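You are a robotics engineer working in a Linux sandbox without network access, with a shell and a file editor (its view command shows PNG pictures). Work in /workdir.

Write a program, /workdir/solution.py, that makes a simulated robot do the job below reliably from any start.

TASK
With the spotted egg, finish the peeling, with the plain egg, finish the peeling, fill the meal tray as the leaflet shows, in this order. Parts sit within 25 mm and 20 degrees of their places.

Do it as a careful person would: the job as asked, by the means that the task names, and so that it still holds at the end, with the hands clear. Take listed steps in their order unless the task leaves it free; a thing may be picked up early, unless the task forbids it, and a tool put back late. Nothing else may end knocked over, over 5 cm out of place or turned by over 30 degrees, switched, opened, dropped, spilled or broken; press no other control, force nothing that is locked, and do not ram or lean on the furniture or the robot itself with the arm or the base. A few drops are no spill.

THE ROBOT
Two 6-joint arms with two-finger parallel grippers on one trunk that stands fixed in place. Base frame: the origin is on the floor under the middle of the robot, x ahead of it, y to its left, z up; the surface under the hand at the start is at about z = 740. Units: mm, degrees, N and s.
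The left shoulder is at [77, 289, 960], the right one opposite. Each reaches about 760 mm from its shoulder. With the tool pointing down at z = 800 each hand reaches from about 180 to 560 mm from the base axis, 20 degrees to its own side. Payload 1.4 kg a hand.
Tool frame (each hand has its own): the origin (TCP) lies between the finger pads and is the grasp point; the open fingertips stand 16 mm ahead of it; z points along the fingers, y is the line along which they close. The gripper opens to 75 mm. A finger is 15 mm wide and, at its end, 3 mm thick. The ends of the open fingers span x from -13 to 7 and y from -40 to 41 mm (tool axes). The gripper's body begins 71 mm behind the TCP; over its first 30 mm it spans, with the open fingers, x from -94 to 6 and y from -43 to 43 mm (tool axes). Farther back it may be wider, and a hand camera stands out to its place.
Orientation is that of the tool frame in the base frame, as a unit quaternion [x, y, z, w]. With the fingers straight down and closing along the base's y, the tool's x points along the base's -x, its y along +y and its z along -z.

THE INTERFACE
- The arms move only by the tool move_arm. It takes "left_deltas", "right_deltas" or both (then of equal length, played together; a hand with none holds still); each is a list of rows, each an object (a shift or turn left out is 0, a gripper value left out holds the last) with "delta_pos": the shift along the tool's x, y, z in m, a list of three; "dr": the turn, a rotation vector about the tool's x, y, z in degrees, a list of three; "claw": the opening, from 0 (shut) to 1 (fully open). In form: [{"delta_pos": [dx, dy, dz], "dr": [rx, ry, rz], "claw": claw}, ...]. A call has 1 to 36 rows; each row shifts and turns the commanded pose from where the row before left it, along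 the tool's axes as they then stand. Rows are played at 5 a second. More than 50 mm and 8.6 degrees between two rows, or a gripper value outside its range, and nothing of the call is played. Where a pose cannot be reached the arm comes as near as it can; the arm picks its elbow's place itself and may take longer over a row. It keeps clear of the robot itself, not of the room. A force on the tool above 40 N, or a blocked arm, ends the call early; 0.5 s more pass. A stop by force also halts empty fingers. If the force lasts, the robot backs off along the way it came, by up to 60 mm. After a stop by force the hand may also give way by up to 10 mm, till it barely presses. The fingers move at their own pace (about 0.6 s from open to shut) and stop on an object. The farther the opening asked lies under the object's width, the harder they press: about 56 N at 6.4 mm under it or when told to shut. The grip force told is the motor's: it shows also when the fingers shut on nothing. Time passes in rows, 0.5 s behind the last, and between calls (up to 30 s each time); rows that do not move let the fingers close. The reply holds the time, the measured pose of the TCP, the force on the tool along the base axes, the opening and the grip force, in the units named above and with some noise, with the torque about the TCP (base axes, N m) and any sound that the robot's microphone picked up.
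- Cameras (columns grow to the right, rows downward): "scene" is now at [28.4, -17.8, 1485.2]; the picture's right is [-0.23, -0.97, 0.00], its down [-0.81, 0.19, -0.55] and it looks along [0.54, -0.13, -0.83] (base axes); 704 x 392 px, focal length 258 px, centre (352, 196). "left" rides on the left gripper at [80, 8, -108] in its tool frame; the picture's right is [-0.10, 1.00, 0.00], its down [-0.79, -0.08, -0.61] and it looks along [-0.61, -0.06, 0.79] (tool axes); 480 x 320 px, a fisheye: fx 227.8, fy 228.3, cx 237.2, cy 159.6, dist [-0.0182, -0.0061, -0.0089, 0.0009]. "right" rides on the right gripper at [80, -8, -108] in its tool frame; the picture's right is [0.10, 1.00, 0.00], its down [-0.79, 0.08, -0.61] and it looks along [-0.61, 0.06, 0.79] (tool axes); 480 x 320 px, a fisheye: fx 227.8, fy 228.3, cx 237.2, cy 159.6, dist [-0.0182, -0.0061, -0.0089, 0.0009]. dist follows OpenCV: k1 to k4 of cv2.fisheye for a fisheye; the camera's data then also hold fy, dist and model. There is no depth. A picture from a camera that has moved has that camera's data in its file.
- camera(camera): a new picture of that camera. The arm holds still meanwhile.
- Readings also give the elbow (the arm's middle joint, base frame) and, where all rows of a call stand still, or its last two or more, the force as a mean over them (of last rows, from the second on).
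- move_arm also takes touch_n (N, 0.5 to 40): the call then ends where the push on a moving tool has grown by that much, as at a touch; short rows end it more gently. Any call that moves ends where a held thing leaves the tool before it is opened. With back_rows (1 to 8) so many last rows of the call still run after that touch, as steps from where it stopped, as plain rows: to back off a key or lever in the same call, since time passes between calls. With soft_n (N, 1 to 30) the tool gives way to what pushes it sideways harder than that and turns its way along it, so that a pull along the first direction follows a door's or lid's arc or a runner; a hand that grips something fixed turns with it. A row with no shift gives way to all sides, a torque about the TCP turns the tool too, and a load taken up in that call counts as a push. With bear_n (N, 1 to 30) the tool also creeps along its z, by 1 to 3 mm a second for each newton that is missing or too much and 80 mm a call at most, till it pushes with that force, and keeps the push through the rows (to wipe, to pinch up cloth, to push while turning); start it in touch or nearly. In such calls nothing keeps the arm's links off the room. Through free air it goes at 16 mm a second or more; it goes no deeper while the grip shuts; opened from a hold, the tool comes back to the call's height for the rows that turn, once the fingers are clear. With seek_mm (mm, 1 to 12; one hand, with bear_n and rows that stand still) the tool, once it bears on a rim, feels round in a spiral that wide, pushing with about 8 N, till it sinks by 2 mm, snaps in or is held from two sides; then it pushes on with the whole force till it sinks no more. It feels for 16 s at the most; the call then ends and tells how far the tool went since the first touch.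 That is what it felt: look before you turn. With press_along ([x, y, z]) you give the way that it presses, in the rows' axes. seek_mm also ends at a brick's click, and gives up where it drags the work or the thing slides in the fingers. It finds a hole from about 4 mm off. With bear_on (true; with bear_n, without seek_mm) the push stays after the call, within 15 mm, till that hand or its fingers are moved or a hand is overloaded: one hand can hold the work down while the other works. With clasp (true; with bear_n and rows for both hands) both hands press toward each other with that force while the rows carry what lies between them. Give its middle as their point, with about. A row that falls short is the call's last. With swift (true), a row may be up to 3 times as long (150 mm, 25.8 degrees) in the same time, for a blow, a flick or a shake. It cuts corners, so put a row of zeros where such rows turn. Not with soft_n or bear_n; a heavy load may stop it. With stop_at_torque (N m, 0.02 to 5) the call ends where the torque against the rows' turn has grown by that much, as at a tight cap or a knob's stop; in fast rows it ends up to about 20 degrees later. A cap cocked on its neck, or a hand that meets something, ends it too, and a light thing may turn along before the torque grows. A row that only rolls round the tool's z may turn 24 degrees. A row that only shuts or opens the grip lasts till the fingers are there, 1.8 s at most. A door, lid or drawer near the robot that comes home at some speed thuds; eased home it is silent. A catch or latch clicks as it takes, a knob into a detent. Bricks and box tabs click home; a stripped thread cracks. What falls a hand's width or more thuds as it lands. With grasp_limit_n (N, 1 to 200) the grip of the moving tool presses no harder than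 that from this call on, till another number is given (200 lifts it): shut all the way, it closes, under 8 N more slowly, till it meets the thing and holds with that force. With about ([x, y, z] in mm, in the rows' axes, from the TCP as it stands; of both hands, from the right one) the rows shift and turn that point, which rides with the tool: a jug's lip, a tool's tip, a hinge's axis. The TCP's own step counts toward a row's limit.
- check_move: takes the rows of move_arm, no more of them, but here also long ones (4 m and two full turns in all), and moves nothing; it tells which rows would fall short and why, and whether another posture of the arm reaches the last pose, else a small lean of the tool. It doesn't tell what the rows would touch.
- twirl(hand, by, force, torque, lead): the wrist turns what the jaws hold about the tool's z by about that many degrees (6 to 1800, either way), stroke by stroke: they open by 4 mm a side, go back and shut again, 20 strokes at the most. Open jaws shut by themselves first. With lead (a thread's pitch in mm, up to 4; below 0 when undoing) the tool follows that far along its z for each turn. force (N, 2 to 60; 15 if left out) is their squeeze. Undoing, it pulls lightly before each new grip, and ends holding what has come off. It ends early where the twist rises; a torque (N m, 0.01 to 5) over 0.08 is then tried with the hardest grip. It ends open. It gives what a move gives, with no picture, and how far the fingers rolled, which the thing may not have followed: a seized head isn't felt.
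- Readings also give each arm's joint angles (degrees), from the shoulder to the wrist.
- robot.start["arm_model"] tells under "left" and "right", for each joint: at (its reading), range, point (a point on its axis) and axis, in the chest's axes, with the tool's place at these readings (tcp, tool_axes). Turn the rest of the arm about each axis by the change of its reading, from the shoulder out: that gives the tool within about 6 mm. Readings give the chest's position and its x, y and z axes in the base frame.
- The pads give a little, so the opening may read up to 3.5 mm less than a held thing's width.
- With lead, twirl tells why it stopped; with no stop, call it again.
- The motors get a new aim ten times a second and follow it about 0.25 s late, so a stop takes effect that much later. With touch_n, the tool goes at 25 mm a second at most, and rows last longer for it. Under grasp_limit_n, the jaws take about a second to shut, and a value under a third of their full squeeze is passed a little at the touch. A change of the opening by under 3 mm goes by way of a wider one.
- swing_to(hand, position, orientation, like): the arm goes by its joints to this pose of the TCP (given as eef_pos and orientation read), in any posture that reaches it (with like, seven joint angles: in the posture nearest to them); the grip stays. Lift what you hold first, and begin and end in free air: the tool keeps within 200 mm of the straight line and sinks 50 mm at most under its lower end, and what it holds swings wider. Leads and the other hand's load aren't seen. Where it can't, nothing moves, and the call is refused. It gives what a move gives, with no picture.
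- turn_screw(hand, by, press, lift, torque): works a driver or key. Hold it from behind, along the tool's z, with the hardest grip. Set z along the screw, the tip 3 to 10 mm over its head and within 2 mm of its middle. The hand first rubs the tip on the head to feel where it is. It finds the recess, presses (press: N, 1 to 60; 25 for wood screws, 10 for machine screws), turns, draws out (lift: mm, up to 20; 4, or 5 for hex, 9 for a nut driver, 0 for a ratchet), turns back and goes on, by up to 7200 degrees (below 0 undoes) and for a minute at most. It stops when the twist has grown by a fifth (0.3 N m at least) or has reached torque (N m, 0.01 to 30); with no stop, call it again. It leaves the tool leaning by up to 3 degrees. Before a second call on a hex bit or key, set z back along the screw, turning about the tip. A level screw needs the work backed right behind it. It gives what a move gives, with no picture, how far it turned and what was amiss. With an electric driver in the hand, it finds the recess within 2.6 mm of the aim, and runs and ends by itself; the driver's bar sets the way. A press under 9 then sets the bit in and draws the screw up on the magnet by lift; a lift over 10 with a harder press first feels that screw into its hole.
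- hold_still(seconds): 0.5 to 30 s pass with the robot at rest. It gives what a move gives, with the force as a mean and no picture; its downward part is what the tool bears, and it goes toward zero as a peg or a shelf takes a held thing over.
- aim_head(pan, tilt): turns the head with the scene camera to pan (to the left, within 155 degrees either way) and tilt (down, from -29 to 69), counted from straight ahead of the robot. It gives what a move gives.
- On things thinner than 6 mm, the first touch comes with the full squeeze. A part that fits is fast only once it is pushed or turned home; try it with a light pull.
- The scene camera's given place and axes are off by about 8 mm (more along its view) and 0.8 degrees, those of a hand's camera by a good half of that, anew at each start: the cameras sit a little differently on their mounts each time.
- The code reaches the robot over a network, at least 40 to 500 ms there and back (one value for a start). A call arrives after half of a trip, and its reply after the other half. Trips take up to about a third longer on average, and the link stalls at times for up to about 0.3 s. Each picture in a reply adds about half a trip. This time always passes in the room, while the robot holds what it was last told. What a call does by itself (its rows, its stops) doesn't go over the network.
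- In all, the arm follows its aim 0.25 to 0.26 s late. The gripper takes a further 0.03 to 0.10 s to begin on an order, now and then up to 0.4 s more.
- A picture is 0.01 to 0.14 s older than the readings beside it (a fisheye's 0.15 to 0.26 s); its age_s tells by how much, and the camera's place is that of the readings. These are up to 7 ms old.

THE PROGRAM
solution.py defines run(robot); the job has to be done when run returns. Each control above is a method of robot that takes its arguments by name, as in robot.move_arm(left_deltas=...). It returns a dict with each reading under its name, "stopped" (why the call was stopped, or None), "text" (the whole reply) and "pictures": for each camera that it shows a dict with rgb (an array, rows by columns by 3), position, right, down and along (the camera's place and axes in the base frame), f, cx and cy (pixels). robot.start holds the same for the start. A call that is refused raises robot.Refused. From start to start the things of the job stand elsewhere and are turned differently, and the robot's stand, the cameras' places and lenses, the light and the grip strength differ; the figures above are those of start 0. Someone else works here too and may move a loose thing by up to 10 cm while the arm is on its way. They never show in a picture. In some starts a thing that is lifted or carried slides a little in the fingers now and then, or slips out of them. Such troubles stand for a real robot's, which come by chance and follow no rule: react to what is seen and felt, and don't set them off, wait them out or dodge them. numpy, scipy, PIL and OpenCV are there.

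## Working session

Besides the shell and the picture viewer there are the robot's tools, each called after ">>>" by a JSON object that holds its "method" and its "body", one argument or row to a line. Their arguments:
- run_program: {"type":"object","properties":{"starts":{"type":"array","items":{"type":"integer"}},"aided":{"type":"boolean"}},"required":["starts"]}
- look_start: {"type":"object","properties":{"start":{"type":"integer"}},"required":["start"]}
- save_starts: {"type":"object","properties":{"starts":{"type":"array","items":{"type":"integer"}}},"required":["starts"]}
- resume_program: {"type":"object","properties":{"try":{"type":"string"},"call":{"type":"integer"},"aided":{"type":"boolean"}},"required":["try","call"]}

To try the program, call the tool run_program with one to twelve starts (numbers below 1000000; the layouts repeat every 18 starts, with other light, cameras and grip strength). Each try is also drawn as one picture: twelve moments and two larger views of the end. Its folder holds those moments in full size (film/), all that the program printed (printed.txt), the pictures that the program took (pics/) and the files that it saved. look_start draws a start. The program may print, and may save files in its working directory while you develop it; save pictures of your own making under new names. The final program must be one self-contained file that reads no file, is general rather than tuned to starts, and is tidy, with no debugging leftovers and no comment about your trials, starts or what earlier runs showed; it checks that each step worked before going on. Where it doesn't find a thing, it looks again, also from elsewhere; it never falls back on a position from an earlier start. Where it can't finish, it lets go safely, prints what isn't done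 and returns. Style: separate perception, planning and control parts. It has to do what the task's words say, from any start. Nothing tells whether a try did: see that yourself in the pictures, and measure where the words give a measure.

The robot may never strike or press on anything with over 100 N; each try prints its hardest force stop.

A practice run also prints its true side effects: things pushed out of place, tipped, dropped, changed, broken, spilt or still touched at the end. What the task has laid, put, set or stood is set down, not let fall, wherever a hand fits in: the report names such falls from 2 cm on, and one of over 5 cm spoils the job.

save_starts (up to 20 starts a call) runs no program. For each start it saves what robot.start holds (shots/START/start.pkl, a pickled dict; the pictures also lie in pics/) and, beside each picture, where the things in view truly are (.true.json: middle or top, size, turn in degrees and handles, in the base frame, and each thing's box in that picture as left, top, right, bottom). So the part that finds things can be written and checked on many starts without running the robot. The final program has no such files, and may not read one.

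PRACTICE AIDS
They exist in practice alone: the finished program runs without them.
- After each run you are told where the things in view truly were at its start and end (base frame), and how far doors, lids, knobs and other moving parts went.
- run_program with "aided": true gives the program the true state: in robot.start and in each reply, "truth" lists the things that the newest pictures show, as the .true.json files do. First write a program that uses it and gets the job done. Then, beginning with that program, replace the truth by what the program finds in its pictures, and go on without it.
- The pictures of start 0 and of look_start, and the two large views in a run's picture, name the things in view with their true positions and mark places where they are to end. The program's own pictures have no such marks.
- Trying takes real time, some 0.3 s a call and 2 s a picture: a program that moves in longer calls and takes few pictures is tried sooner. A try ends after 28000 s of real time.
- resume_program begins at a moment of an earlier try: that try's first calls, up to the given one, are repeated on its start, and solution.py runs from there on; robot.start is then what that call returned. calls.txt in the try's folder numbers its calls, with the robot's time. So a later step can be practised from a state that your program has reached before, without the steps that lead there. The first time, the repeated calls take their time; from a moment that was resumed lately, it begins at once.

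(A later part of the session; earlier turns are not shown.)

```bash
cd /workdir && cat src/d_control.py; cat tmp/t7.py; echo ------; cat tmp/t6.py; echo -----; cat tmp/t5.py; echo ----; cat tmp/t4.py; cat dev/state.py; cat dev/plan.py
```

```text
# ======================================================================
# Control
# ======================================================================

OUTWARD_DRIFT = 0.35                                    # of the hand, for each mm that its command lies below it
GAUGE_DOUBT = np.array([2.2, 0.8, 0.8])                 # of a measured height and tilt
JOINT_DOUBT = np.array([4.0, 0.5, 1.0, 1.5, 0.7, 2.0])  # of the arm's height and of the joints' readings


class Setback(Exception):
    """A step did not go as planned; the job looks again and retries."""
    tries_used = 1


class Lost(Setback):
    """A thing is not where it was thought to be."""
    reason = 'is not where it was expected'

    def __init__(self, thing):
        super().__init__(f'the {thing.name} {self.reason}')
        self.thing = thing


class Missed(Lost):
    """The closing fingers did not find a thing, and may have pushed it."""
    reason = 'was not between the fingers'


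class Stuck(Lost):
    """No move can be planned with a thing where it is thought to be; another look seldom helps."""
    reason = 'leaves no way to go on'
    tries_used = 7


def require(*things):
    for thing in things:
        if thing.pose is None:
            raise Lost(thing)


class Arm:
    """One arm with its gripper and camera. Its poses are true ones: the readings with their errors added."""

    def __init__(self, robot, hand):
        self.robot, self.hand = robot, hand
        self.gaugings = []              # errors in height and tilt measured on vessels, each with its joint slopes
        self.joint_errors = np.zeros(6)
        self.unexplained = np.zeros(3)  # what those leave of the error that was measured last
        self.mounts = []                # measured errors of the camera's place on the hand
        self.shunned = []               # poses at which the present step met a setback
        self.tint = TABLE_TINT
        self._take(robot.start)
        self.command = self.measured_at = self.reading
        self.trim = np.zeros(6)         # what the command must be ahead of the pose, for sag and friction

    def _take(self, reply):
        self.reading = shift(reply[self.hand + '_eef_pos'])
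        self.reading[:3, :3] = Rotation.from_quat(reply[self.hand + '_orientation']).as_matrix()
        self.opening = reply[self.hand + '_opening']

    def bias(self, tools):
        """The step from tool poses as they are read to the true ones."""
        away = norm(at(tools) - at(self.measured_at)) + 5 * angle_between(tools, self.measured_at)
        error = joint_slopes(self.hand, tools) @ self.joint_errors + np.multiply.outer(ramp(away, 700, 80), self.unexplained)
        return error @ np.eye(6)[2:5]

    def correct(self, step, gauged):
        """Take note of a measured error of the tool's pose; one `gauged` on a vessel also tells of the joints."""
        slopes, error = joint_slopes(self.hand, self.reading), step_between(self.reading, nudged(self.pose, step))[2:5]
        if gauged:
            self.gaugings.append(np.c_[slopes, error] / GAUGE_DOUBT[:, None])
            rows = np.vstack([*self.gaugings, np.c_[np.diag(1 / JOINT_DOUBT), np.zeros(6)]])
            self.joint_errors = np.linalg.lstsq(rows[:, :-1], rows[:, -1], rcond=None)[0]
        self.unexplained, self.measured_at = error - slopes @ self.joint_errors, self.reading

    @property
    def pose(self):
        return nudged(self.reading, self.bias(self.reading))

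    @property
    def aim(self):
        """The pose that the arm was last told to take."""
        untrimmed = nudged(self.command, -self.trim)
        return nudged(untrimmed, self.bias(untrimmed))

    def as_read(self, tools):
        return nudged(tools, -self.bias(nudged(tools, -self.bias(tools))))

    def reach_margin(self, tools, *changes):
        """The least margin of tool poses, and of those that the changes make of them."""
        tools = nudged(tools, -self.bias(tools))
        return np.min([reach_margin(self.hand, poses) for poses in (tools, *(change(tools) for change in changes))], 0)

    def _within_reach(self, commands):
        inward = unit((arm_base(self.hand) - at(commands)) * [1, 1, 0])
        for _ in range(25):
            commands = shift(inward * (joints(self.hand, commands)[1] < 0.3)[:, None]) @ commands
        return commands

    def _play(self, commands, opening=None, **options):
        """Send a row for each commanded pose."""
        rows, before = [], self.command
        for command in commands:
            step = step_between(np.eye(4), inverse(before) @ command)
            count = int(max(norm(step[:3]) / 49, norm(step[3:]) / 8.4)) + 1
            for pose in nudged(np.eye(4), np.outer(np.arange(count), step / count)):
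                rows.append({'delta_pos': (pose[:3, :3].T @ step[:3] / count / 1000).tolist(), 'dr': (step[3:] / count).tolist()})
            before = command
        if opening is not None:
            rows[0]['claw'] = float(np.clip(opening / FULL_OPENING, 0, 1))
        for first in range(0, len(rows), 36):
            try:
                reply = self.robot.move_arm(**{self.hand + '_deltas': rows[first:first + 36]}, **options)
            except self.robot.Refused as refusal:
                raise Setback(f'a move of the {self.hand} arm was refused: {refusal}') from refusal
            self._take(reply)
            if reply['stopped'] or 'out of reach' in reply['text']:
                self.command, self.trim = self.reading, np.zeros(6)
                raise Setback(f"the {self.hand} arm stopped: {reply['stopped'] or 'out of reach'}")
        self.command = commands[-1]

    def follow(self, path, opening=None):
        self._play(self._within_reach(nudged(self.as_read(path), self.trim)), opening)

    def take_up_slack(self):
        """Carry the present lag of the arm over to the moves that follow."""
        self.trim = step_between(self.reading, self.command)

    def go(self, goal, pace, opening=None):
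        """Go straight to a pose."""
        self.follow(straight(self.aim, goal, pace), opening)

    def settle(self, goal, tolerance=1.3, axes=(1, 1, 1)):
        """Correct the command until the tool is at a pose, along the given base axes."""
        for _ in range(3):
            miss = step_between(self.pose, goal) * np.r_[axes, 1, 1, 1]
            if norm(miss[:3]) < tolerance:
                return
            self.trim = (self.trim + 0.9 * miss).clip([-14] * 3 + [-4] * 3, [14] * 3 + [4] * 3)
            self.go(goal, 8)

    def come_over(self, goal, height, above, opening=None):
        """Come to rest exactly at above(goal, height), from somewhat higher up."""
        self.take_up_slack()
        now = at(self.pose)[2] - at(goal)[2]
        if norm(at(above(goal, now)) - at(self.pose)) > 3 or angle_between(self.pose, goal) > 3:
            self.go(above(goal, max(now, height)), 15, opening)
        self.go(above(goal, height), 15, opening)
        self.settle(above(goal, height), 2.0, (1, 1, 0))

    def come_down(self, goal):
        """Bring the open hand down on a pose from just above it."""
        self.take_up_slack()
        start = raised(goal, at(self.pose)[2] - at(goal)[2])
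        if norm(at(start) - at(self.pose)) > 1.5:
            self.go(start, 8)
            self.settle(start, 1.5, (1, 1, 0))
        self.go(goal, 9)

    def set_fingers(self, opening, rows=3):
        self._play([self.command] * rows, opening)

    def grip(self, force):
        self._play([self.command] * 2, 0, grasp_limit_n=force)
        self.wait_for_fingers()

    def wait_for_fingers(self):
        for _ in range(5):
            before = self.opening
            self._play([self.command] * 2)
            if abs(self.opening - before) < 0.6:
                return

    def _pressing(self, pose, depth):
        """The aim with which the tool presses straight down at a pose. The soft joints
        give way outward under a load, so that aim lies inward as well as below."""
        inward = unit((arm_base(self.hand) - at(pose)) * [1, 1, 0])
        return shift(depth * (OUTWARD_DRIFT * inward - Z)) @ pose

    def stroke_down(self, length, enough):
        """Push the hand down step by step, for a length or until `enough()`; returns how far it went."""
        start, gone, depth = self.pose, 0.0, 5.0
        while gone < length and depth < 36 and not enough():
            depth += 4
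            self.go(self._pressing(lifted(start, -gone), depth), 6)
            gone, depth = at(start)[2] - at(self.pose)[2], depth + gone - (at(start)[2] - at(self.pose)[2])
        self.go(self.pose, 12)
        return gone

    def rest_on_floor(self, pose, depth):
        """Lower the hand at a pose until it stays behind a command that lies a depth below it."""
        for _ in range(3):
            height = at(self.pose)[2]
            self.go(lifted(pose, height - at(pose)[2] - depth), 8)
            if at(self.pose)[2] > height - depth / 3:
                return

    def scour(self, pose, depth, sway):
        """Press what is held on the floor at a pose, and draw it to and fro along the closing line."""
        self.take_up_slack()
        pressed, across = self._pressing(pose, depth), sway * unit(pose[:3, 1] * [1, 1, 0])
        for side in (0, 1, -1, 1, -1, 0):
            self.go(shift(side * across) @ pressed, 12)
        self.go(pose, 12)

    def draw(self, start, end, depth):
        """Press the fingers on something at one pose, draw them to another and lift them."""
        self.take_up_slack()
        self.go(lifted(start, 12), 12)
        self.settle(lifted(start, 12), 2.0)
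        self.take_up_slack()
        self.go(self._pressing(start, depth), 8)
        self.go(self._pressing(end, depth), 7)
        self.go(lifted(self.pose), 15)

    def look(self):
        """A view of the hand's camera once it is steady, with the hand itself marked as hidden."""
        for _ in range(4):
            before = self.reading
            self._play([self.command])
            if norm(step_between(before, self.reading) * [1, 1, 1, 3, 3, 3]) < 2.5:
                break
        picture = self.robot.camera(camera=self.hand)['pictures'][self.hand]
        view = View(picture, camera_pose(picture), self.tint)
        self.tint = view.tint
        mount = inverse(self.reading) @ view.pose
        if len(self.mounts) < 5 and self.opening > FULL_OPENING - 1.5:
            error = mount_error(view, self.reading)
            if error is not None:
                self.mounts.append(step_between(mount, inverse(self.reading) @ nudged(view.pose, error)))
        view.pose = self.pose @ nudged(mount, np.median(self.mounts or [np.zeros(6)], 0))
        hide_hand(view, self.pose, self.opening)
        return view
exec(open('/workdir/dev/looks.py').read())
rows=[]
for d in sorted(glob.glob('/workdir/runs/02[5-9]_*'))+sorted(glob.glob('/workdir/runs/03*')):
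    run=d.split('/')[-1]
    try: Ls=load_looks(run)
    except Exception: continue
    for i,L in enumerate(Ls):
        for n in ('first roll','second roll'):
            if n not in L['shown'] or L['held']: continue
            v,tool,bgr=view_of(L); tb=table_from(L,'after'); t=named(tb,n)
            if tb.tray.covers(at(t.pose)): continue
            q=fit_close_up(v,tb,t,t.pose,(8,1))
            P,E,N,F,V=outline_edges(v,ROLL,q.pose,6)
            if V.mean()<.97: continue
            loc=transform(inverse(q.pose),P); cam=transform(inverse(q.pose),at(v.pose)[None])[0]
            res=dot(E-v.project(P),N)*norm(P-at(v.pose))/v.focal[0]
            ac=unit(np.cross(X,cam)); side=loc@ac; mid=abs(loc[:,0])<40
            a,b=mid&F&(side>0),mid&F&(side<0); e1,e2=F&(loc[:,0]>55),F&(loc[:,0]<-55)
            if min(a.sum(),b.sum())<10 or min(e1.sum(),e2.sum())<2: continue
            hw=(np.median((side+res)[a])+np.median((-side+res)[b]))/2; hl=(np.median(res[e1])+np.median(res[e2]))/2
            rows.append((np.degrees(np.arctan2(abs(cam[1]),cam[2])),hw*58/(58+hl),hw,hl,norm(cam),at(q.pose)[2]-at(t.pose)[2],any(x in L['shown'] for x in('tray','platter')),int(run.split('start')[1])))
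R=np.array(rows); pickle.dump(R,open('/workdir/tmp/rollsec.pkl','wb'))
for a in range(0,80,10):
    s=R[(R[:,0]>=a)&(R[:,0]<a+10)]
    if len(s): print(a,len(s),'hw norm %.2f +- %.2f raw %.2f hl %.2f dist %.0f dz(gauged) %.1f'%(np.median(s[:,1]),s[:,1].std(),np.median(s[:,2]),np.median(s[:,3]),np.median(s[:,4]),np.median(s[s[:,6]>0,5]) if (s[:,6]>0).any() else 0))
------
exec(open('/workdir/dev/looks.py').read())
ims=[]
for run,i in (('031_start35',5),('031_start35',8),('031_start35',14),('031_start53',5),('029_start26',48),('029_start26',50)):
    L=load_looks(run)[i]; v,tool,bgr=view_of(L); tb=table_from(L,'after'); t=named(tb,'second roll')
    s,p=search(v,ROLL,at(t.pose),130,None,1)[0]; q=fit_close_up(v,tb,t,p,(4,1)); k=4
    im=cv2.resize(bgr,None,fx=k,fy=k,interpolation=cv2.INTER_CUBIC)
    P,E,N,F,V=outline_edges(v,ROLL,q.pose,5)
    for p,e,f in zip(v.project(P),E,F):
        cv2.circle(im,tuple(np.round((p+.5)*k-.5).astype(int)),1,(0,255,255),-1)
        if f: cv2.circle(im,tuple(np.round((e+.5)*k-.5).astype(int)),1,(0,0,255),-1)
    c=v.project(at(q.pose)); h=58*k
    im=cv2.copyMakeBorder(im,*[400]*4,0); x,y=(c*k+400).astype(int); im=im[y-h:y+h,x-h:x+h].copy()
    cv2.putText(im,'%.2f %s'%(q.agreeing,at(q.pose)),(3,14),0,.45,(255,255,255),1); ims.append(im)
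sheet(ims,3)
-----
exec(open('/workdir/dev/looks.py').read())
Ls=load_looks('031_start35'); ims=[]
for i in (5,6,7,8,9,11):
    L=Ls[i]; v,tool,bgr=view_of(L); tb=table_from(L,'after'); t=named(tb,'second roll'); t.pose=L['before'][t.name]
    v=without_neighbours(v,tb,t); print(i,at(t.pose),at(tb.leaflet))
    for lf in (tb.leaflet,None):
      for s,p in search(v,ROLL,at(t.pose),130,lf,2):
        c=without_rims(v,tb,ROLL,at(p)); f=fit_close_up(c,tb,t,p,(1,1)); print('   ',lf is None,'%.2f'%s,at(p),yaw_of(p),at(f.pose),'%.2f %.2f'%(f.agreeing,f.visible),is_plausible(c,ROLL,f))
    ims.append(np.repeat((v.colour_of(ROLL)*255*(.3+.7*v.seen)).astype(np.uint8)[...,None],3,2))
sheet(ims,3)
----
exec(open('/workdir/dev/state.py').read())
for run,i in (('031_start35',13),('031_start35',15),('031_start53',5),('031_start53',11)):
    tb,arms=state(run,i); r=named(tb,'second roll'); arm=arms[1]
    print(run,i,at(r.pose),yaw_of(r.pose),'tray',at(tb.tray.pose),yaw_of(tb.tray.pose),'leaf',at(tb.leaflet),yaw_of(tb.leaflet),arm.b)
    g=grasps_for(r,True); pc=posture_cost(arm,g.tool); g=g[pc<PINCHED]; pc=pc[pc<PINCHED]
    op=g.width+2*g.gap; P=hand_points(HAND,g.tool,op)
    rt=(tb.tray.distance(P)-HAND[:,4]).min(-1); rl=(distance_to_room(tb,P,False)-HAND[:,4]).min(-1); rf=(P[...,2]-TABLE_Z-HAND[:,4]).min(-1); own=hand_clearance(tb,[r],g.tool,op)
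    cc=crowding_cost(tb,r,g.tool,g.width,g.gap,1.0)
    for k in np.argsort(-np.minimum(rt,rl))[:5]: print('   ',ang('right',g.tool[k]),'post %.1f own %.1f tray %.1f leaf %.1f floor %.1f crowd %.1f'%(pc[k],own[k],rt[k],rl[k],rf[k],cc[k]))
    print('  feasible',np.sum((cc+pc<PINCHED)&(own>0)))
exec(open('/workdir/dev/looks.py').read())
class BiasedArm:
    def __init__(s,h,bias=np.zeros(6)): s.hand=h; s.shunned=[]; s.b=bias; s.pose=parking(h)
    def reach_margin(s,T,*c):
        T=nudged(T,-s.b); return np.min([reach_margin(s.hand,P) for P in (T,*(f(T) for f in c))],0)
def state(run,i):
    Ls=load_looks(run); L=Ls[i]; tb=table_from(L,'after'); b={}
    for M in Ls[:i+1]: b[M['hand']]=M['bias']
    return tb,[BiasedArm(h,b.get(h,np.zeros(6))) for h in SIDE]
def ang(h,T):
    z,x,y=Rotation.from_matrix((T@turn(Y,180))[:3,:3]).as_euler('ZXY',degrees=True)
    return '%s(r%d c%d l%d t%d)'%(np.round(at(T)).astype(int).tolist(),norm((at(T)-arm_base(h))[:2]),wrap(z-azimuth(h,at(T))),-y,x)
exec(open('/workdir/dev/off.py').read()); exec(open('/workdir/dev/layouts.py').read())
class FakeArm:
    def __init__(s,h): s.hand=h; s.shunned=[]; s.pose=level([260,470*SIDE[h],980],0)@tool_attitude(90+35*SIDE[h])
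    def reach_margin(s,T,*c): return np.min([reach_margin(s.hand,P) for P in (T,*(f(T) for f in c))],0)
ARMS=[FakeArm('left'),FakeArm('right')]
def table_of(s):
    tb=Table(); L=layout(s); used=[]
    for th in [tb.dish,tb.tray,tb.platter]+tb.foods:
        if th.kind is EGG:
            th.pose=level(at(tb.dish.pose)+([0,40,10] if 'spot' in th.name else [-5,-42,10]),-16 if 'spot' in th.name else 9)@turn(X,-22); continue
        t=next(t for t in L if KIND.get(t['name']) is th.kind and all(norm(np.subtract(t['centre'],u))>10 for u in used)); used.append(t['centre'])
        th.pose=truepose(t)
    tb.leaflet=find_leaflet(View(*(lambda p:(p,camera_pose(p)))(pickle.load(open(f'/workdir/shots/{s}/start.pkl','rb'))['pictures']['scene'])))
    if s in(4,14): tb.leaflet=level([780,50,740.],0)
    for f in tb.foods*2: push_back_leaflet(tb,f)
    return tb
def ang(h,T):
    z,x,y=Rotation.from_matrix((T@turn(Y,180))[:3,:3]).as_euler('ZXY',degrees=True)
    return '(r%d c%d l%d t%d)'%(norm((at(T)-arm_base(h))[:2]),wrap(z-azimuth(h,at(T))),-y,x)
```

```bash
cd /workdir && sed -n 1,400p src/b_perception.py
```

```text
# ======================================================================
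# Perception
# ======================================================================

TABLE_TINT = np.array([-0.20, 0.21])    # log(red / green), log(blue / green) where steel is neutral
WORK_AREA = np.array([[200.0, -680.0], [920.0, 520.0]])
SEARCH_REACH = 130.0                    # how far from its last place a hand's camera looks for a thing
FOOD_REACHES = (12, 7, 4, 2.5, 2)       # how many pixels away a fit looks for edges, round by round
VESSEL_REACHES = (20, *FOOD_REACHES)


def camera_pose(picture):
    u, _, vt = np.linalg.svd(np.array([picture['right'], picture['down'], picture['along']], float).T)
    T = shift(picture['position'])
    T[:3, :3] = u @ vt
    return T


def sample(image, pixels):
    """Values of an image at pixel places; zero outside it."""
    return map_coordinates(np.asarray(image, np.float32), [pixels[..., 1], pixels[..., 0]], order=1, cval=0)


class View:
    """One picture with its camera's model and its colours."""

    def __init__(self, picture, pose, tint=TABLE_TINT):
        self.rgb = np.asarray(picture['rgb'])[..., :3]
        self.pose = pose
        self.focal = np.array([picture['f'], picture.get('fy', picture['f'])], float)
        self.centre = np.array([picture['cx'], picture['cy']], float)
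        self.fisheye = np.array(picture['dist'], float) if picture.get('model') == 'fisheye' else None
        smooth = cv2.GaussianBlur(self.rgb.astype(np.float32), (0, 0), 0.6)
        self.brightness = smooth.max(-1)
        self.log_brightness = np.log(self.brightness + 6)
        logs = np.log(smooth + 6)
        self.log_red = logs[..., 0]
        ratios = logs[..., [0, 2]] - logs[..., [1]]
        self.tint = self._table_tint(ratios, tint)
        self.red, self.blue = np.moveaxis(ratios - self.tint + TABLE_TINT, -1, 0)
        black = (self.brightness < 12) | ((self.brightness < 50) & (np.hypot(self.red, self.blue) < 0.14))
        self.seen = cv2.dilate(black.astype(np.uint8), np.ones((3, 3))) == 0

    def _table_tint(self, ratios, fallback):
        """The table's colour in this picture, which gives the white balance."""
        rows, columns = (grid.astype(int) for grid in combinations(*(np.arange(0, n, 4) for n in ratios.shape[:2])))
        pixels = np.c_[columns, rows]
        ground = self.on_plane(pixels, TABLE_Z)[:, :2]
        usable = ((ground > WORK_AREA[0]) & (ground < WORK_AREA[1])).all(1) & (self.brightness[rows, columns] > 40)
        colours = ratios[rows, columns][usable]
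        blueness = colours[:, 1] - colours[:, 0]
        blueness[colours[:, 1] < -0.04] = 0
        if np.sum(blueness > 0.18) < 120:
            return fallback
        return np.median(colours[blueness > np.percentile(blueness[blueness > 0.18], 80) - 0.06], 0)

    def moved(self, change):
        """The same picture with its camera's pose changed."""
        other = copy(self)
        other.pose = change @ self.pose
        return other

    def _distort(self, angle):
        return 1 + np.polyval(np.r_[self.fisheye[::-1], 0], angle ** 2)

    def project(self, points):
        local = (points - at(self.pose)) @ self.pose[:3, :3]
        if self.fisheye is None:
            return local[..., :2] / np.maximum(local[..., 2:], 1e-3) * self.focal + self.centre
        angle = np.minimum(np.arctan2(norm(local[..., :2]), local[..., 2]), 1.5)
        return unit(local[..., :2]) * (angle * self._distort(angle))[..., None] * self.focal + self.centre

    def rays(self, pixels):
        plane = (pixels - self.centre) / self.focal
        if self.fisheye is None:
            local = unit(np.concatenate([plane, np.ones_like(plane[..., :1])], -1))
        else:
            angle = norm(plane)
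            for _ in range(6):
                angle = norm(plane) / self._distort(angle)
            local = np.concatenate([unit(plane) * np.sin(angle)[..., None], np.cos(angle)[..., None]], -1)
        return local @ self.pose[:3, :3].T

    def along_to_plane(self, directions, z):
        return at(self.pose) + directions * (z - at(self.pose)[2]) / np.minimum(directions[..., 2:], -1e-3)

    def on_plane(self, pixels, z):
        return self.along_to_plane(self.rays(pixels), z)

    def hide(self, points, margin=2):
        """Mark what lies behind a convex body as not seen."""
        mask = np.zeros(self.seen.shape, np.uint8)
        cv2.fillPoly(mask, [np.round(self.project(silhouette(self, points)[0])).astype(np.int32)], 1)
        self.seen = self.seen & (cv2.dilate(mask, np.ones((2 * margin + 1,) * 2)) == 0)

    @cached_property
    def orange(self):
        """Egg shell, tempeh and tangerine, with spots and glints filled in."""
        orange = (ramp(self.red - self.blue, 0.2, 0.55) * ramp(self.red, 0.02, 0.16)
                  * ramp(self.red + self.blue, 0.5, 0.3))
        return cv2.morphologyEx(orange, cv2.MORPH_CLOSE, np.ones((3, 3))) if self.fisheye is not None else orange

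    @cached_property
    def pale(self):
        """Egg white, the inside of loose shell, steel and paper."""
        return ramp(self.red, -0.3, -0.08) * ramp(self.blue, 0.14, 0.06) * (1 - self.orange)

    def colour_of(self, kind):
        """How well each pixel's colour suits a kind, from 0 to 1."""
        red, blue = self.red, self.blue
        if kind is TRAY:
            return ramp(np.hypot(red, blue), 0.27, 0.05)
        if kind is PLATTER:
            return ramp(np.hypot(red - 0.07, blue + 0.13), 0.27, 0.05)
        if kind is DISH:
            return ramp(red + blue, -0.05, -0.45) * ramp(red - blue, 0.2, 0.05)
        if kind is ROLL:
            return ramp(red + blue, -0.08, -0.5) * ramp(red, 0.14, 0.02) * ramp(red - blue, -0.05, 0.15)
        if kind is TUB:
            return ramp(red + blue, 0.08, 0.7)
        if kind is EGG:
            return self.orange + 0.5 * self.pale
        return self.orange


# ---------------------------------------------------------------- outlines

def silhouette(view, points, spacing=3.0):
    """Evenly spaced points on the silhouette of a convex body, and its direction there."""
    offsets = points - at(view.pose)
    ahead = unit(unit(offsets).mean(0))
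    across = unit(np.cross(ahead, np.eye(3)[np.argmin(abs(ahead))]))
    flat = np.c_[offsets @ across, offsets @ np.cross(ahead, across)] / np.maximum(offsets @ ahead, 1.0)[:, None]
    hull = cv2.convexHull((flat * 1000).astype(np.float32), returnPoints=False)[:, 0]
    return along_loop(points[hull], spacing)


def along_loop(corners, spacing):
    loop = np.vstack([corners, corners[:1]])
    run = np.r_[0, np.cumsum(norm(np.diff(loop, axis=0)))]
    stations = np.linspace(0, run[-1], max(24, int(run[-1] / spacing)), endpoint=False)

    def point(where):
        return np.stack([np.interp(where % run[-1], run, column) for column in loop.T], -1)

    return point(stations), unit(point(stations + 1.5) - point(stations - 1.5))


def image_normals(view, points, directions, inside):
    """Pixels of points on an edge, and the unit normals there that lead away from `inside`."""
    pixels = view.project(points)
    tangents = unit(view.project(points + directions) - pixels)
    normals = np.c_[tangents[:, 1], -tangents[:, 0]]
    away = pixels - view.project(points + 2 * unit(inside - points))
    return pixels, normals * np.where(dot(normals, away) < 0, -1, 1)[:, None]


def find_steps(image, seen, pixels, normals, reach, least, either_way=False):
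    """Along each normal, the place where the image falls most steeply; and which places count."""
    offsets = np.arange(-reach - 2.5, reach + 2.6, 0.5)
    line = pixels[:, None] + normals[:, None] * offsets[:, None]
    kernel = np.array([1, 2, 2, 2, 0, -2, -2, -2, -1]) / 7
    window = np.lib.stride_tricks.sliding_window_view
    fall = window(sample(image, line), len(kernel), axis=1) @ kernel
    fall = abs(fall) if either_way else fall
    fall[~window(sample(seen, line) > 0.99, len(kernel), axis=1).all(-1)] = np.nan
    offsets = offsets[4:-4]
    peak = np.nan_to_num(fall * (1 - 0.3 * (offsets / reach) ** 2)).argmax(1).clip(1, len(offsets) - 2)
    before, top, after = (fall[np.arange(len(pixels)), peak + k] for k in (-1, 0, 1))
    found = (top > least) & (top > 0.95 * before) & (top > 0.95 * after)
    fine = np.nan_to_num(0.25 * (before - after) / np.minimum(before - 2 * top + after, -1e-6)).clip(-0.5, 0.5)
    return pixels + normals * (offsets[peak] + fine)[:, None], found


def tray_seams():
    """Points, directions and middles of the edges of the tray's compartments (its own frame)."""
    _, _, corner, hollows = HOLLOWS[TRAY]
    loops = [rounded_rectangle(length, width, corner, TRAY.half[2]) + [x, y, 0] for x, y, length, width in hollows]
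    seams = [(*along_loop(loop, 8.0), loop.mean(0)) for loop in loops]
    return np.concatenate([np.broadcast_arrays(*seam) for seam in seams], 1)


TRAY_SEAMS = tray_seams()


def seams_in_view(view, pose):
    """Points on the tray's seams, their pixels and the normals there."""
    points, directions, middles = TRAY_SEAMS
    points = transform(pose, points)
    return points, *image_normals(view, points, transform(attitude(pose), directions), transform(pose, middles))


def in_sight(view, pixels, normals):
    return np.minimum(sample(view.seen, pixels - 3 * normals), sample(view.seen, pixels + 3 * normals)) > 0.99


def outline_of(view, kind, pose):
    """Points whose silhouette has a thing's colour. The tub has that on its label and, from the side, on its wall."""
    if kind is TUB:
        to_camera = unit(transform(inverse(pose), at(view.pose)[None]))
        wall = transform(pose, 19 * unit(to_camera * [1, 1, 0]) - 5 * Z)
        if to_camera[0, 2] < 0.65 and sample(view.seen, view.project(wall))[0] > 0.5:
            return transform(pose, TUB_FROM_SIDE)
    return transform(pose, kind.outline)


def outline_edges(view, kind, pose, reach):
    """Points on a thing's outline, the picture's edges near them, the normals there,
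    which edges were found, and how surely each should show: an egg's white and the tub's lid are faint."""
    body = outline_of(view, kind, pose)
    points, directions = silhouette(view, body, max(2.5, kind.size[0] / 55))
    pixels, normals = image_normals(view, points, directions, body.mean(0))
    visible = in_sight(view, pixels, normals)
    local = transform(inverse(pose), points)
    if kind is EGG:
        faint = is_bare(local)
        edges, found = find_steps(view.orange, view.seen, pixels, normals, reach, 0.3)
        white_edges, white_found = find_steps(view.log_red, view.seen, pixels, normals, min(reach, 5), 0.12)
        edges[faint], found[faint] = white_edges[faint], white_found[faint]
    else:
        faint = (local[:, 2] > 3.5) & (kind is TUB and local[:, 2].min() < 0)
        edges, found = find_steps(view.colour_of(kind), view.seen, pixels, normals, reach, 0.15)
    return points, edges, normals, found, visible * np.where(faint & ~found, 0.3, 1)


def inner_edges(view, kind, pose, reach):
    """Like outline_edges, for the edges within the outline: the tray's seams and the edge of an egg's shell."""
    if kind is TRAY and reach <= 4:
        points, pixels, normals = seams_in_view(view, pose)
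        edges, found = find_steps(view.log_brightness, view.seen, pixels, normals, reach, 0.06, True)
        yield points[found], edges[found], normals[found]
    if kind is EGG:
        corners = SHELL_EDGE * [0.7, 1]
        run = np.r_[0, np.cumsum(norm(np.diff(corners, axis=0)))]
        around, from_tip = (np.interp(np.arange(0, run[-1], 4), run, column) for column in SHELL_EDGE.T)
        points, outward = on_egg(around, from_tip)
        points, outward = transform(pose, points), transform(attitude(pose), outward)
        directions = unit(np.gradient(points, axis=0))
        pixels, normals = image_normals(view, points, directions, points + np.cross(outward, directions))
        edges, found = find_steps(view.orange, view.seen, pixels, normals, reach, 0.3, True)
        found &= dot(outward, unit(at(view.pose) - points)) > 0.35
        yield points[found], edges[found], normals[found]


@dataclass
class Fit:
    pose: np.ndarray
    agreeing: float     # share of the visible outline that lies on an edge
    visible: float      # share of the outline that is visible


def fit_outline(view, kind, guess, spread, reaches, scale=1.0):
    """Move a guessed pose until the kind's outline lies on the picture's edges.
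    `spread` holds the likely errors of the guess: three shifts and three turns."""
    sized = guess * [scale, scale, scale, 1]
    step = np.zeros(6)
    firmness = np.diag(1 / np.square(spread, dtype=float))
    for reach in reaches:
        pose = nudged(sized, step)
        points, edges, normals, found, visible = outline_edges(view, kind, pose, reach)
        parts = [(points[found], edges[found], normals[found]), *inner_edges(view, kind, pose, reach)]
        points, edges, normals = (np.vstack(column) for column in zip(*parts))
        local = transform(inverse(pose), points)
        softness = max(0.6, reach / 4)
        for _ in range(5):
            trials = nudged(sized, step + np.vstack([np.zeros(6), 0.05 * np.eye(6)]))
            misses = dot(view.project(transform(trials, local)) - edges, normals)
            slopes = (misses[1:] - misses[0]) / 0.05
            weighted = slopes * min(0.4, 12 / (len(points) + 1)) / (softness ** 2 + misses[0] ** 2)
            step = step - np.linalg.solve(weighted @ slopes.T + firmness, weighted @ misses[0] + firmness @ step)
    agreeing = np.sum(abs(misses[0, :found.sum()]) < 1 + view.focal[0] / norm(at(guess) - at(view.pose)))
    return Fit(nudged(guess, step), min(1.0, agreeing / max(visible.sum(), 1)), visible.mean())


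def seam_strength(view, pose, offsets=np.zeros((1, 3))):
    """How sharply the picture changes across the tray's seams, for each offset from a pose."""
    points, _, normals = seams_in_view(view, pose)
    sides = view.project(points + offsets[:, None]) + np.array([1.2, -1.2])[:, None, None, None] * normals
    steps, seen = abs(np.subtract(*sample(view.log_brightness, sides))), sample(view.seen, sides).min(0)
    return dot(steps.clip(max=0.2), seen) / (seen.sum(-1) + 10)


def fit_tray(view, guess, spread):
    """Fit of the tray by its outline and its seams. A part of the outline leaves it free
    to slide, so fits also start from the places nearby where the seams show best."""
    offsets = ground_grid(np.zeros(3), 16, 1.6).reshape(-1, 3)
    strength, fits = seam_strength(view, guess, offsets), [fit_outline(view, TRAY, guess, spread, VESSEL_REACHES)]
    for _ in range(3):
        best = offsets[strength.argmax()]
        fits.append(fit_outline(view, TRAY, shift(best) @ guess, spread, (4, 4, 2.5, 2)))
        strength[norm(offsets - best) < 6] = 0
    fit = max(fits, key=lambda fit: seam_strength(view, fit.pose)[0] * (1 + fit.agreeing))
    return Fit(fit.pose, (fit.agreeing + ramp(seam_strength(view, fit.pose)[0], 0.06, 0.15)) / 2,
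               (fit.visible + sample(view.seen, seams_in_view(view, fit.pose)[1]).mean()) / 2)


# ---------------------------------------------------------------- searching

def footprint(view, body, grid):
    """Mask of the grid points that a convex body covers in the picture."""
    cell = grid[1, 0, 0] - grid[0, 0, 0]
    shadow = (view.along_to_plane(unit(body - at(view.pose)), grid[0, 0, 2]) - grid[0, 0])[:, 1::-1] / cell
    mask = np.zeros(grid.shape[:2], np.uint8)
    cv2.fillConvexPoly(mask, cv2.convexHull(np.round(shadow.clip(-999, 999) * 16).astype(np.int32)), 1, shift=4)
    return mask


def correlate(image, template):
    return cv2.filter2D(image.astype(np.float32), -1, template.astype(np.float32), borderType=cv2.BORDER_CONSTANT)


def behind_leaflet(view, leaflet, points):
    """Which points the leaflet, with its printed foods, hides from the camera."""
    face = inverse(leaflet @ turn(Y, LEAFLET_LEAN))
    points, camera = transform(face, points), at(face @ view.pose)
    share = camera[0] / np.minimum(camera[0] - points[..., :1], -1e-6)
    crossing = camera + share * (points - camera)
    return (points[..., 0] > 0) & (abs(crossing[..., 1]) < LEAFLET_WIDTH / 2 + 10) & (crossing[..., 2] < LEAFLET_LENGTH + 10)


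def search(view, kind, middle, reach, leaflet=None, most=4):
    """Level poses within `reach` of `middle` whose silhouette has the kind's colour, best first."""
    cell = (5.0 if kind in HOLLOWS else 2.5) * (1 if view.fisheye is not None else 1.3)
    radius = 1.25 * np.hypot(*kind.half[:2]) + 18
    grid = ground_grid(middle, np.add(reach, radius), cell)
    pixels = view.project(grid)
    seen = sample(view.seen, pixels)
    if leaflet is not None:
        seen *= ~behind_leaflet(view, leaflet, grid)
    colour = sample(view.colour_of(kind), pixels) * seen
    patch = ground_grid(middle, radius, cell)
    yaws = np.arange(0, min(kind.period, 180), {ROLL: 10, TEMPEH: 15, EGG: 30}.get(kind, 6)) if kind.period else [0]
    scores = []
    for yaw in yaws:
        inside = footprint(view, outline_of(view, kind, level(middle, yaw)), patch)
        ring = cv2.dilate(inside, np.ones((7, 7))) - cv2.dilate(inside, np.ones((3, 3)))
        scores.append(correlate(2 * colour - seen, inside / inside.sum())
                      - 0.7 * correlate(ramp(colour, 0.5, 1), ring / ring.sum()))
    best = np.where((abs(grid - middle)[..., :2] <= reach).all(-1), np.max(scores, 0), -1)
    hits = []
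    while len(hits) < most and best.max() > 0.05:
        spot = np.unravel_index(best.argmax(), best.shape)
        pose = level(grid[spot], yaws[np.argmax([score[spot] for score in scores])])
        hits.append((float(best[spot]), pose))
        best[(abs(transform(inverse(pose), grid)) < 1.3 * kind.half).all(-1)] = -1
    return hits


def tray_direction(view, pose):
    """The empty tray's pose or the same turned half round, whichever leaves the floors free of edges."""
    steepness = np.hypot(*np.gradient(view.log_brightness))
    floors = ground_grid(np.zeros(3), TRAY.half[:2], 4.0).reshape(-1, 3)
    floors = floors[hollow_distance(TRAY, floors + 100 * Z) < -16]

    def roughness(candidate):
        pixels = view.project(transform(candidate, floors))
        return dot(sample(steepness, pixels), sample(view.seen, pixels)) / (sample(view.seen, pixels).sum() + 1)

    return min((pose, pose @ turn(Z, 180)), key=roughness)


def leaflet_points(across, up):
    """Points on the leaflet's face (its own frame) from shares of its half width and its length."""
    lean = np.radians(LEAFLET_LEAN)
    up = np.asarray(up) * LEAFLET_LENGTH
    return np.c_[up * np.sin(lean), np.asarray(across) * LEAFLET_WIDTH / 2, up * np.cos(lean)]


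def find_leaflet(view):
    """Pose of the leaflet: a pale board with the blue table before it and beside its foot."""
    face = leaflet_points(*combinations(np.linspace(-0.96, 0.96, 9), [0.03, 0.15, 0.4, 0.9]))
    around = np.vstack([leaflet_points(np.linspace(-1, 1, 16), np.zeros(16)) - 14 * X,
                        leaflet_points(*combinations([-1.05, 1.05], [0.02, 0.06, 0.1, 0.15, 0.2]))])
    blue = cv2.GaussianBlur(ramp(view.blue - view.red, 0.12, 0.3), (0, 0), 1)
    paper = cv2.GaussianBlur(view.pale * ramp(view.brightness / np.percentile(view.brightness, 97), 0.4, 0.9), (0, 0), 1)
    best, span, count = np.array([780.0, -80.0, 0.0]), np.array([180.0, 450.0, 30.0]), (19, 31, 11)
    for _ in range(3):
        x, y, yaw = combinations(*(np.linspace(b - s, b + s, n) for b, s, n in zip(best, span, count)))
        poses = level(np.c_[x, y, np.full(len(x), TABLE_Z)], yaw)
        score = (sample(paper - blue, view.project(transform(poses, face))).mean(1)
                 + sample(blue, view.project(transform(poses, around))).mean(1))
        best, span, count = np.c_[x, y, yaw][score.argmax()], 3 * span / count, (9, 9, 9)
    return poses[score.argmax()] if score.max() > 0.9 else None


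# ---------------------------------------------------------------- eggs and their shell

EGG_POINTS, EGG_NORMALS = on_egg(np.arange(240) * 137.508, np.degrees(np.arccos(np.linspace(-1, 1, 242)[1:-1])))
EGG_BARE = is_bare(EGG_POINTS)
EGG_AREAS = norm(EGG_POINTS / EGG.half ** 2) * EGG.half[1] * 4 / len(EGG_POINTS)


def egg_pixels(view, poses):
    """Pixels of an egg's surface points, and how squarely each faces the camera."""
    points = transform(poses, EGG_POINTS)
    return view.project(points), dot(transform(attitude(poses), EGG_NORMALS), unit(at(view.pose) - points)).clip(0)


def egg_matches(view, poses, offsets):
```

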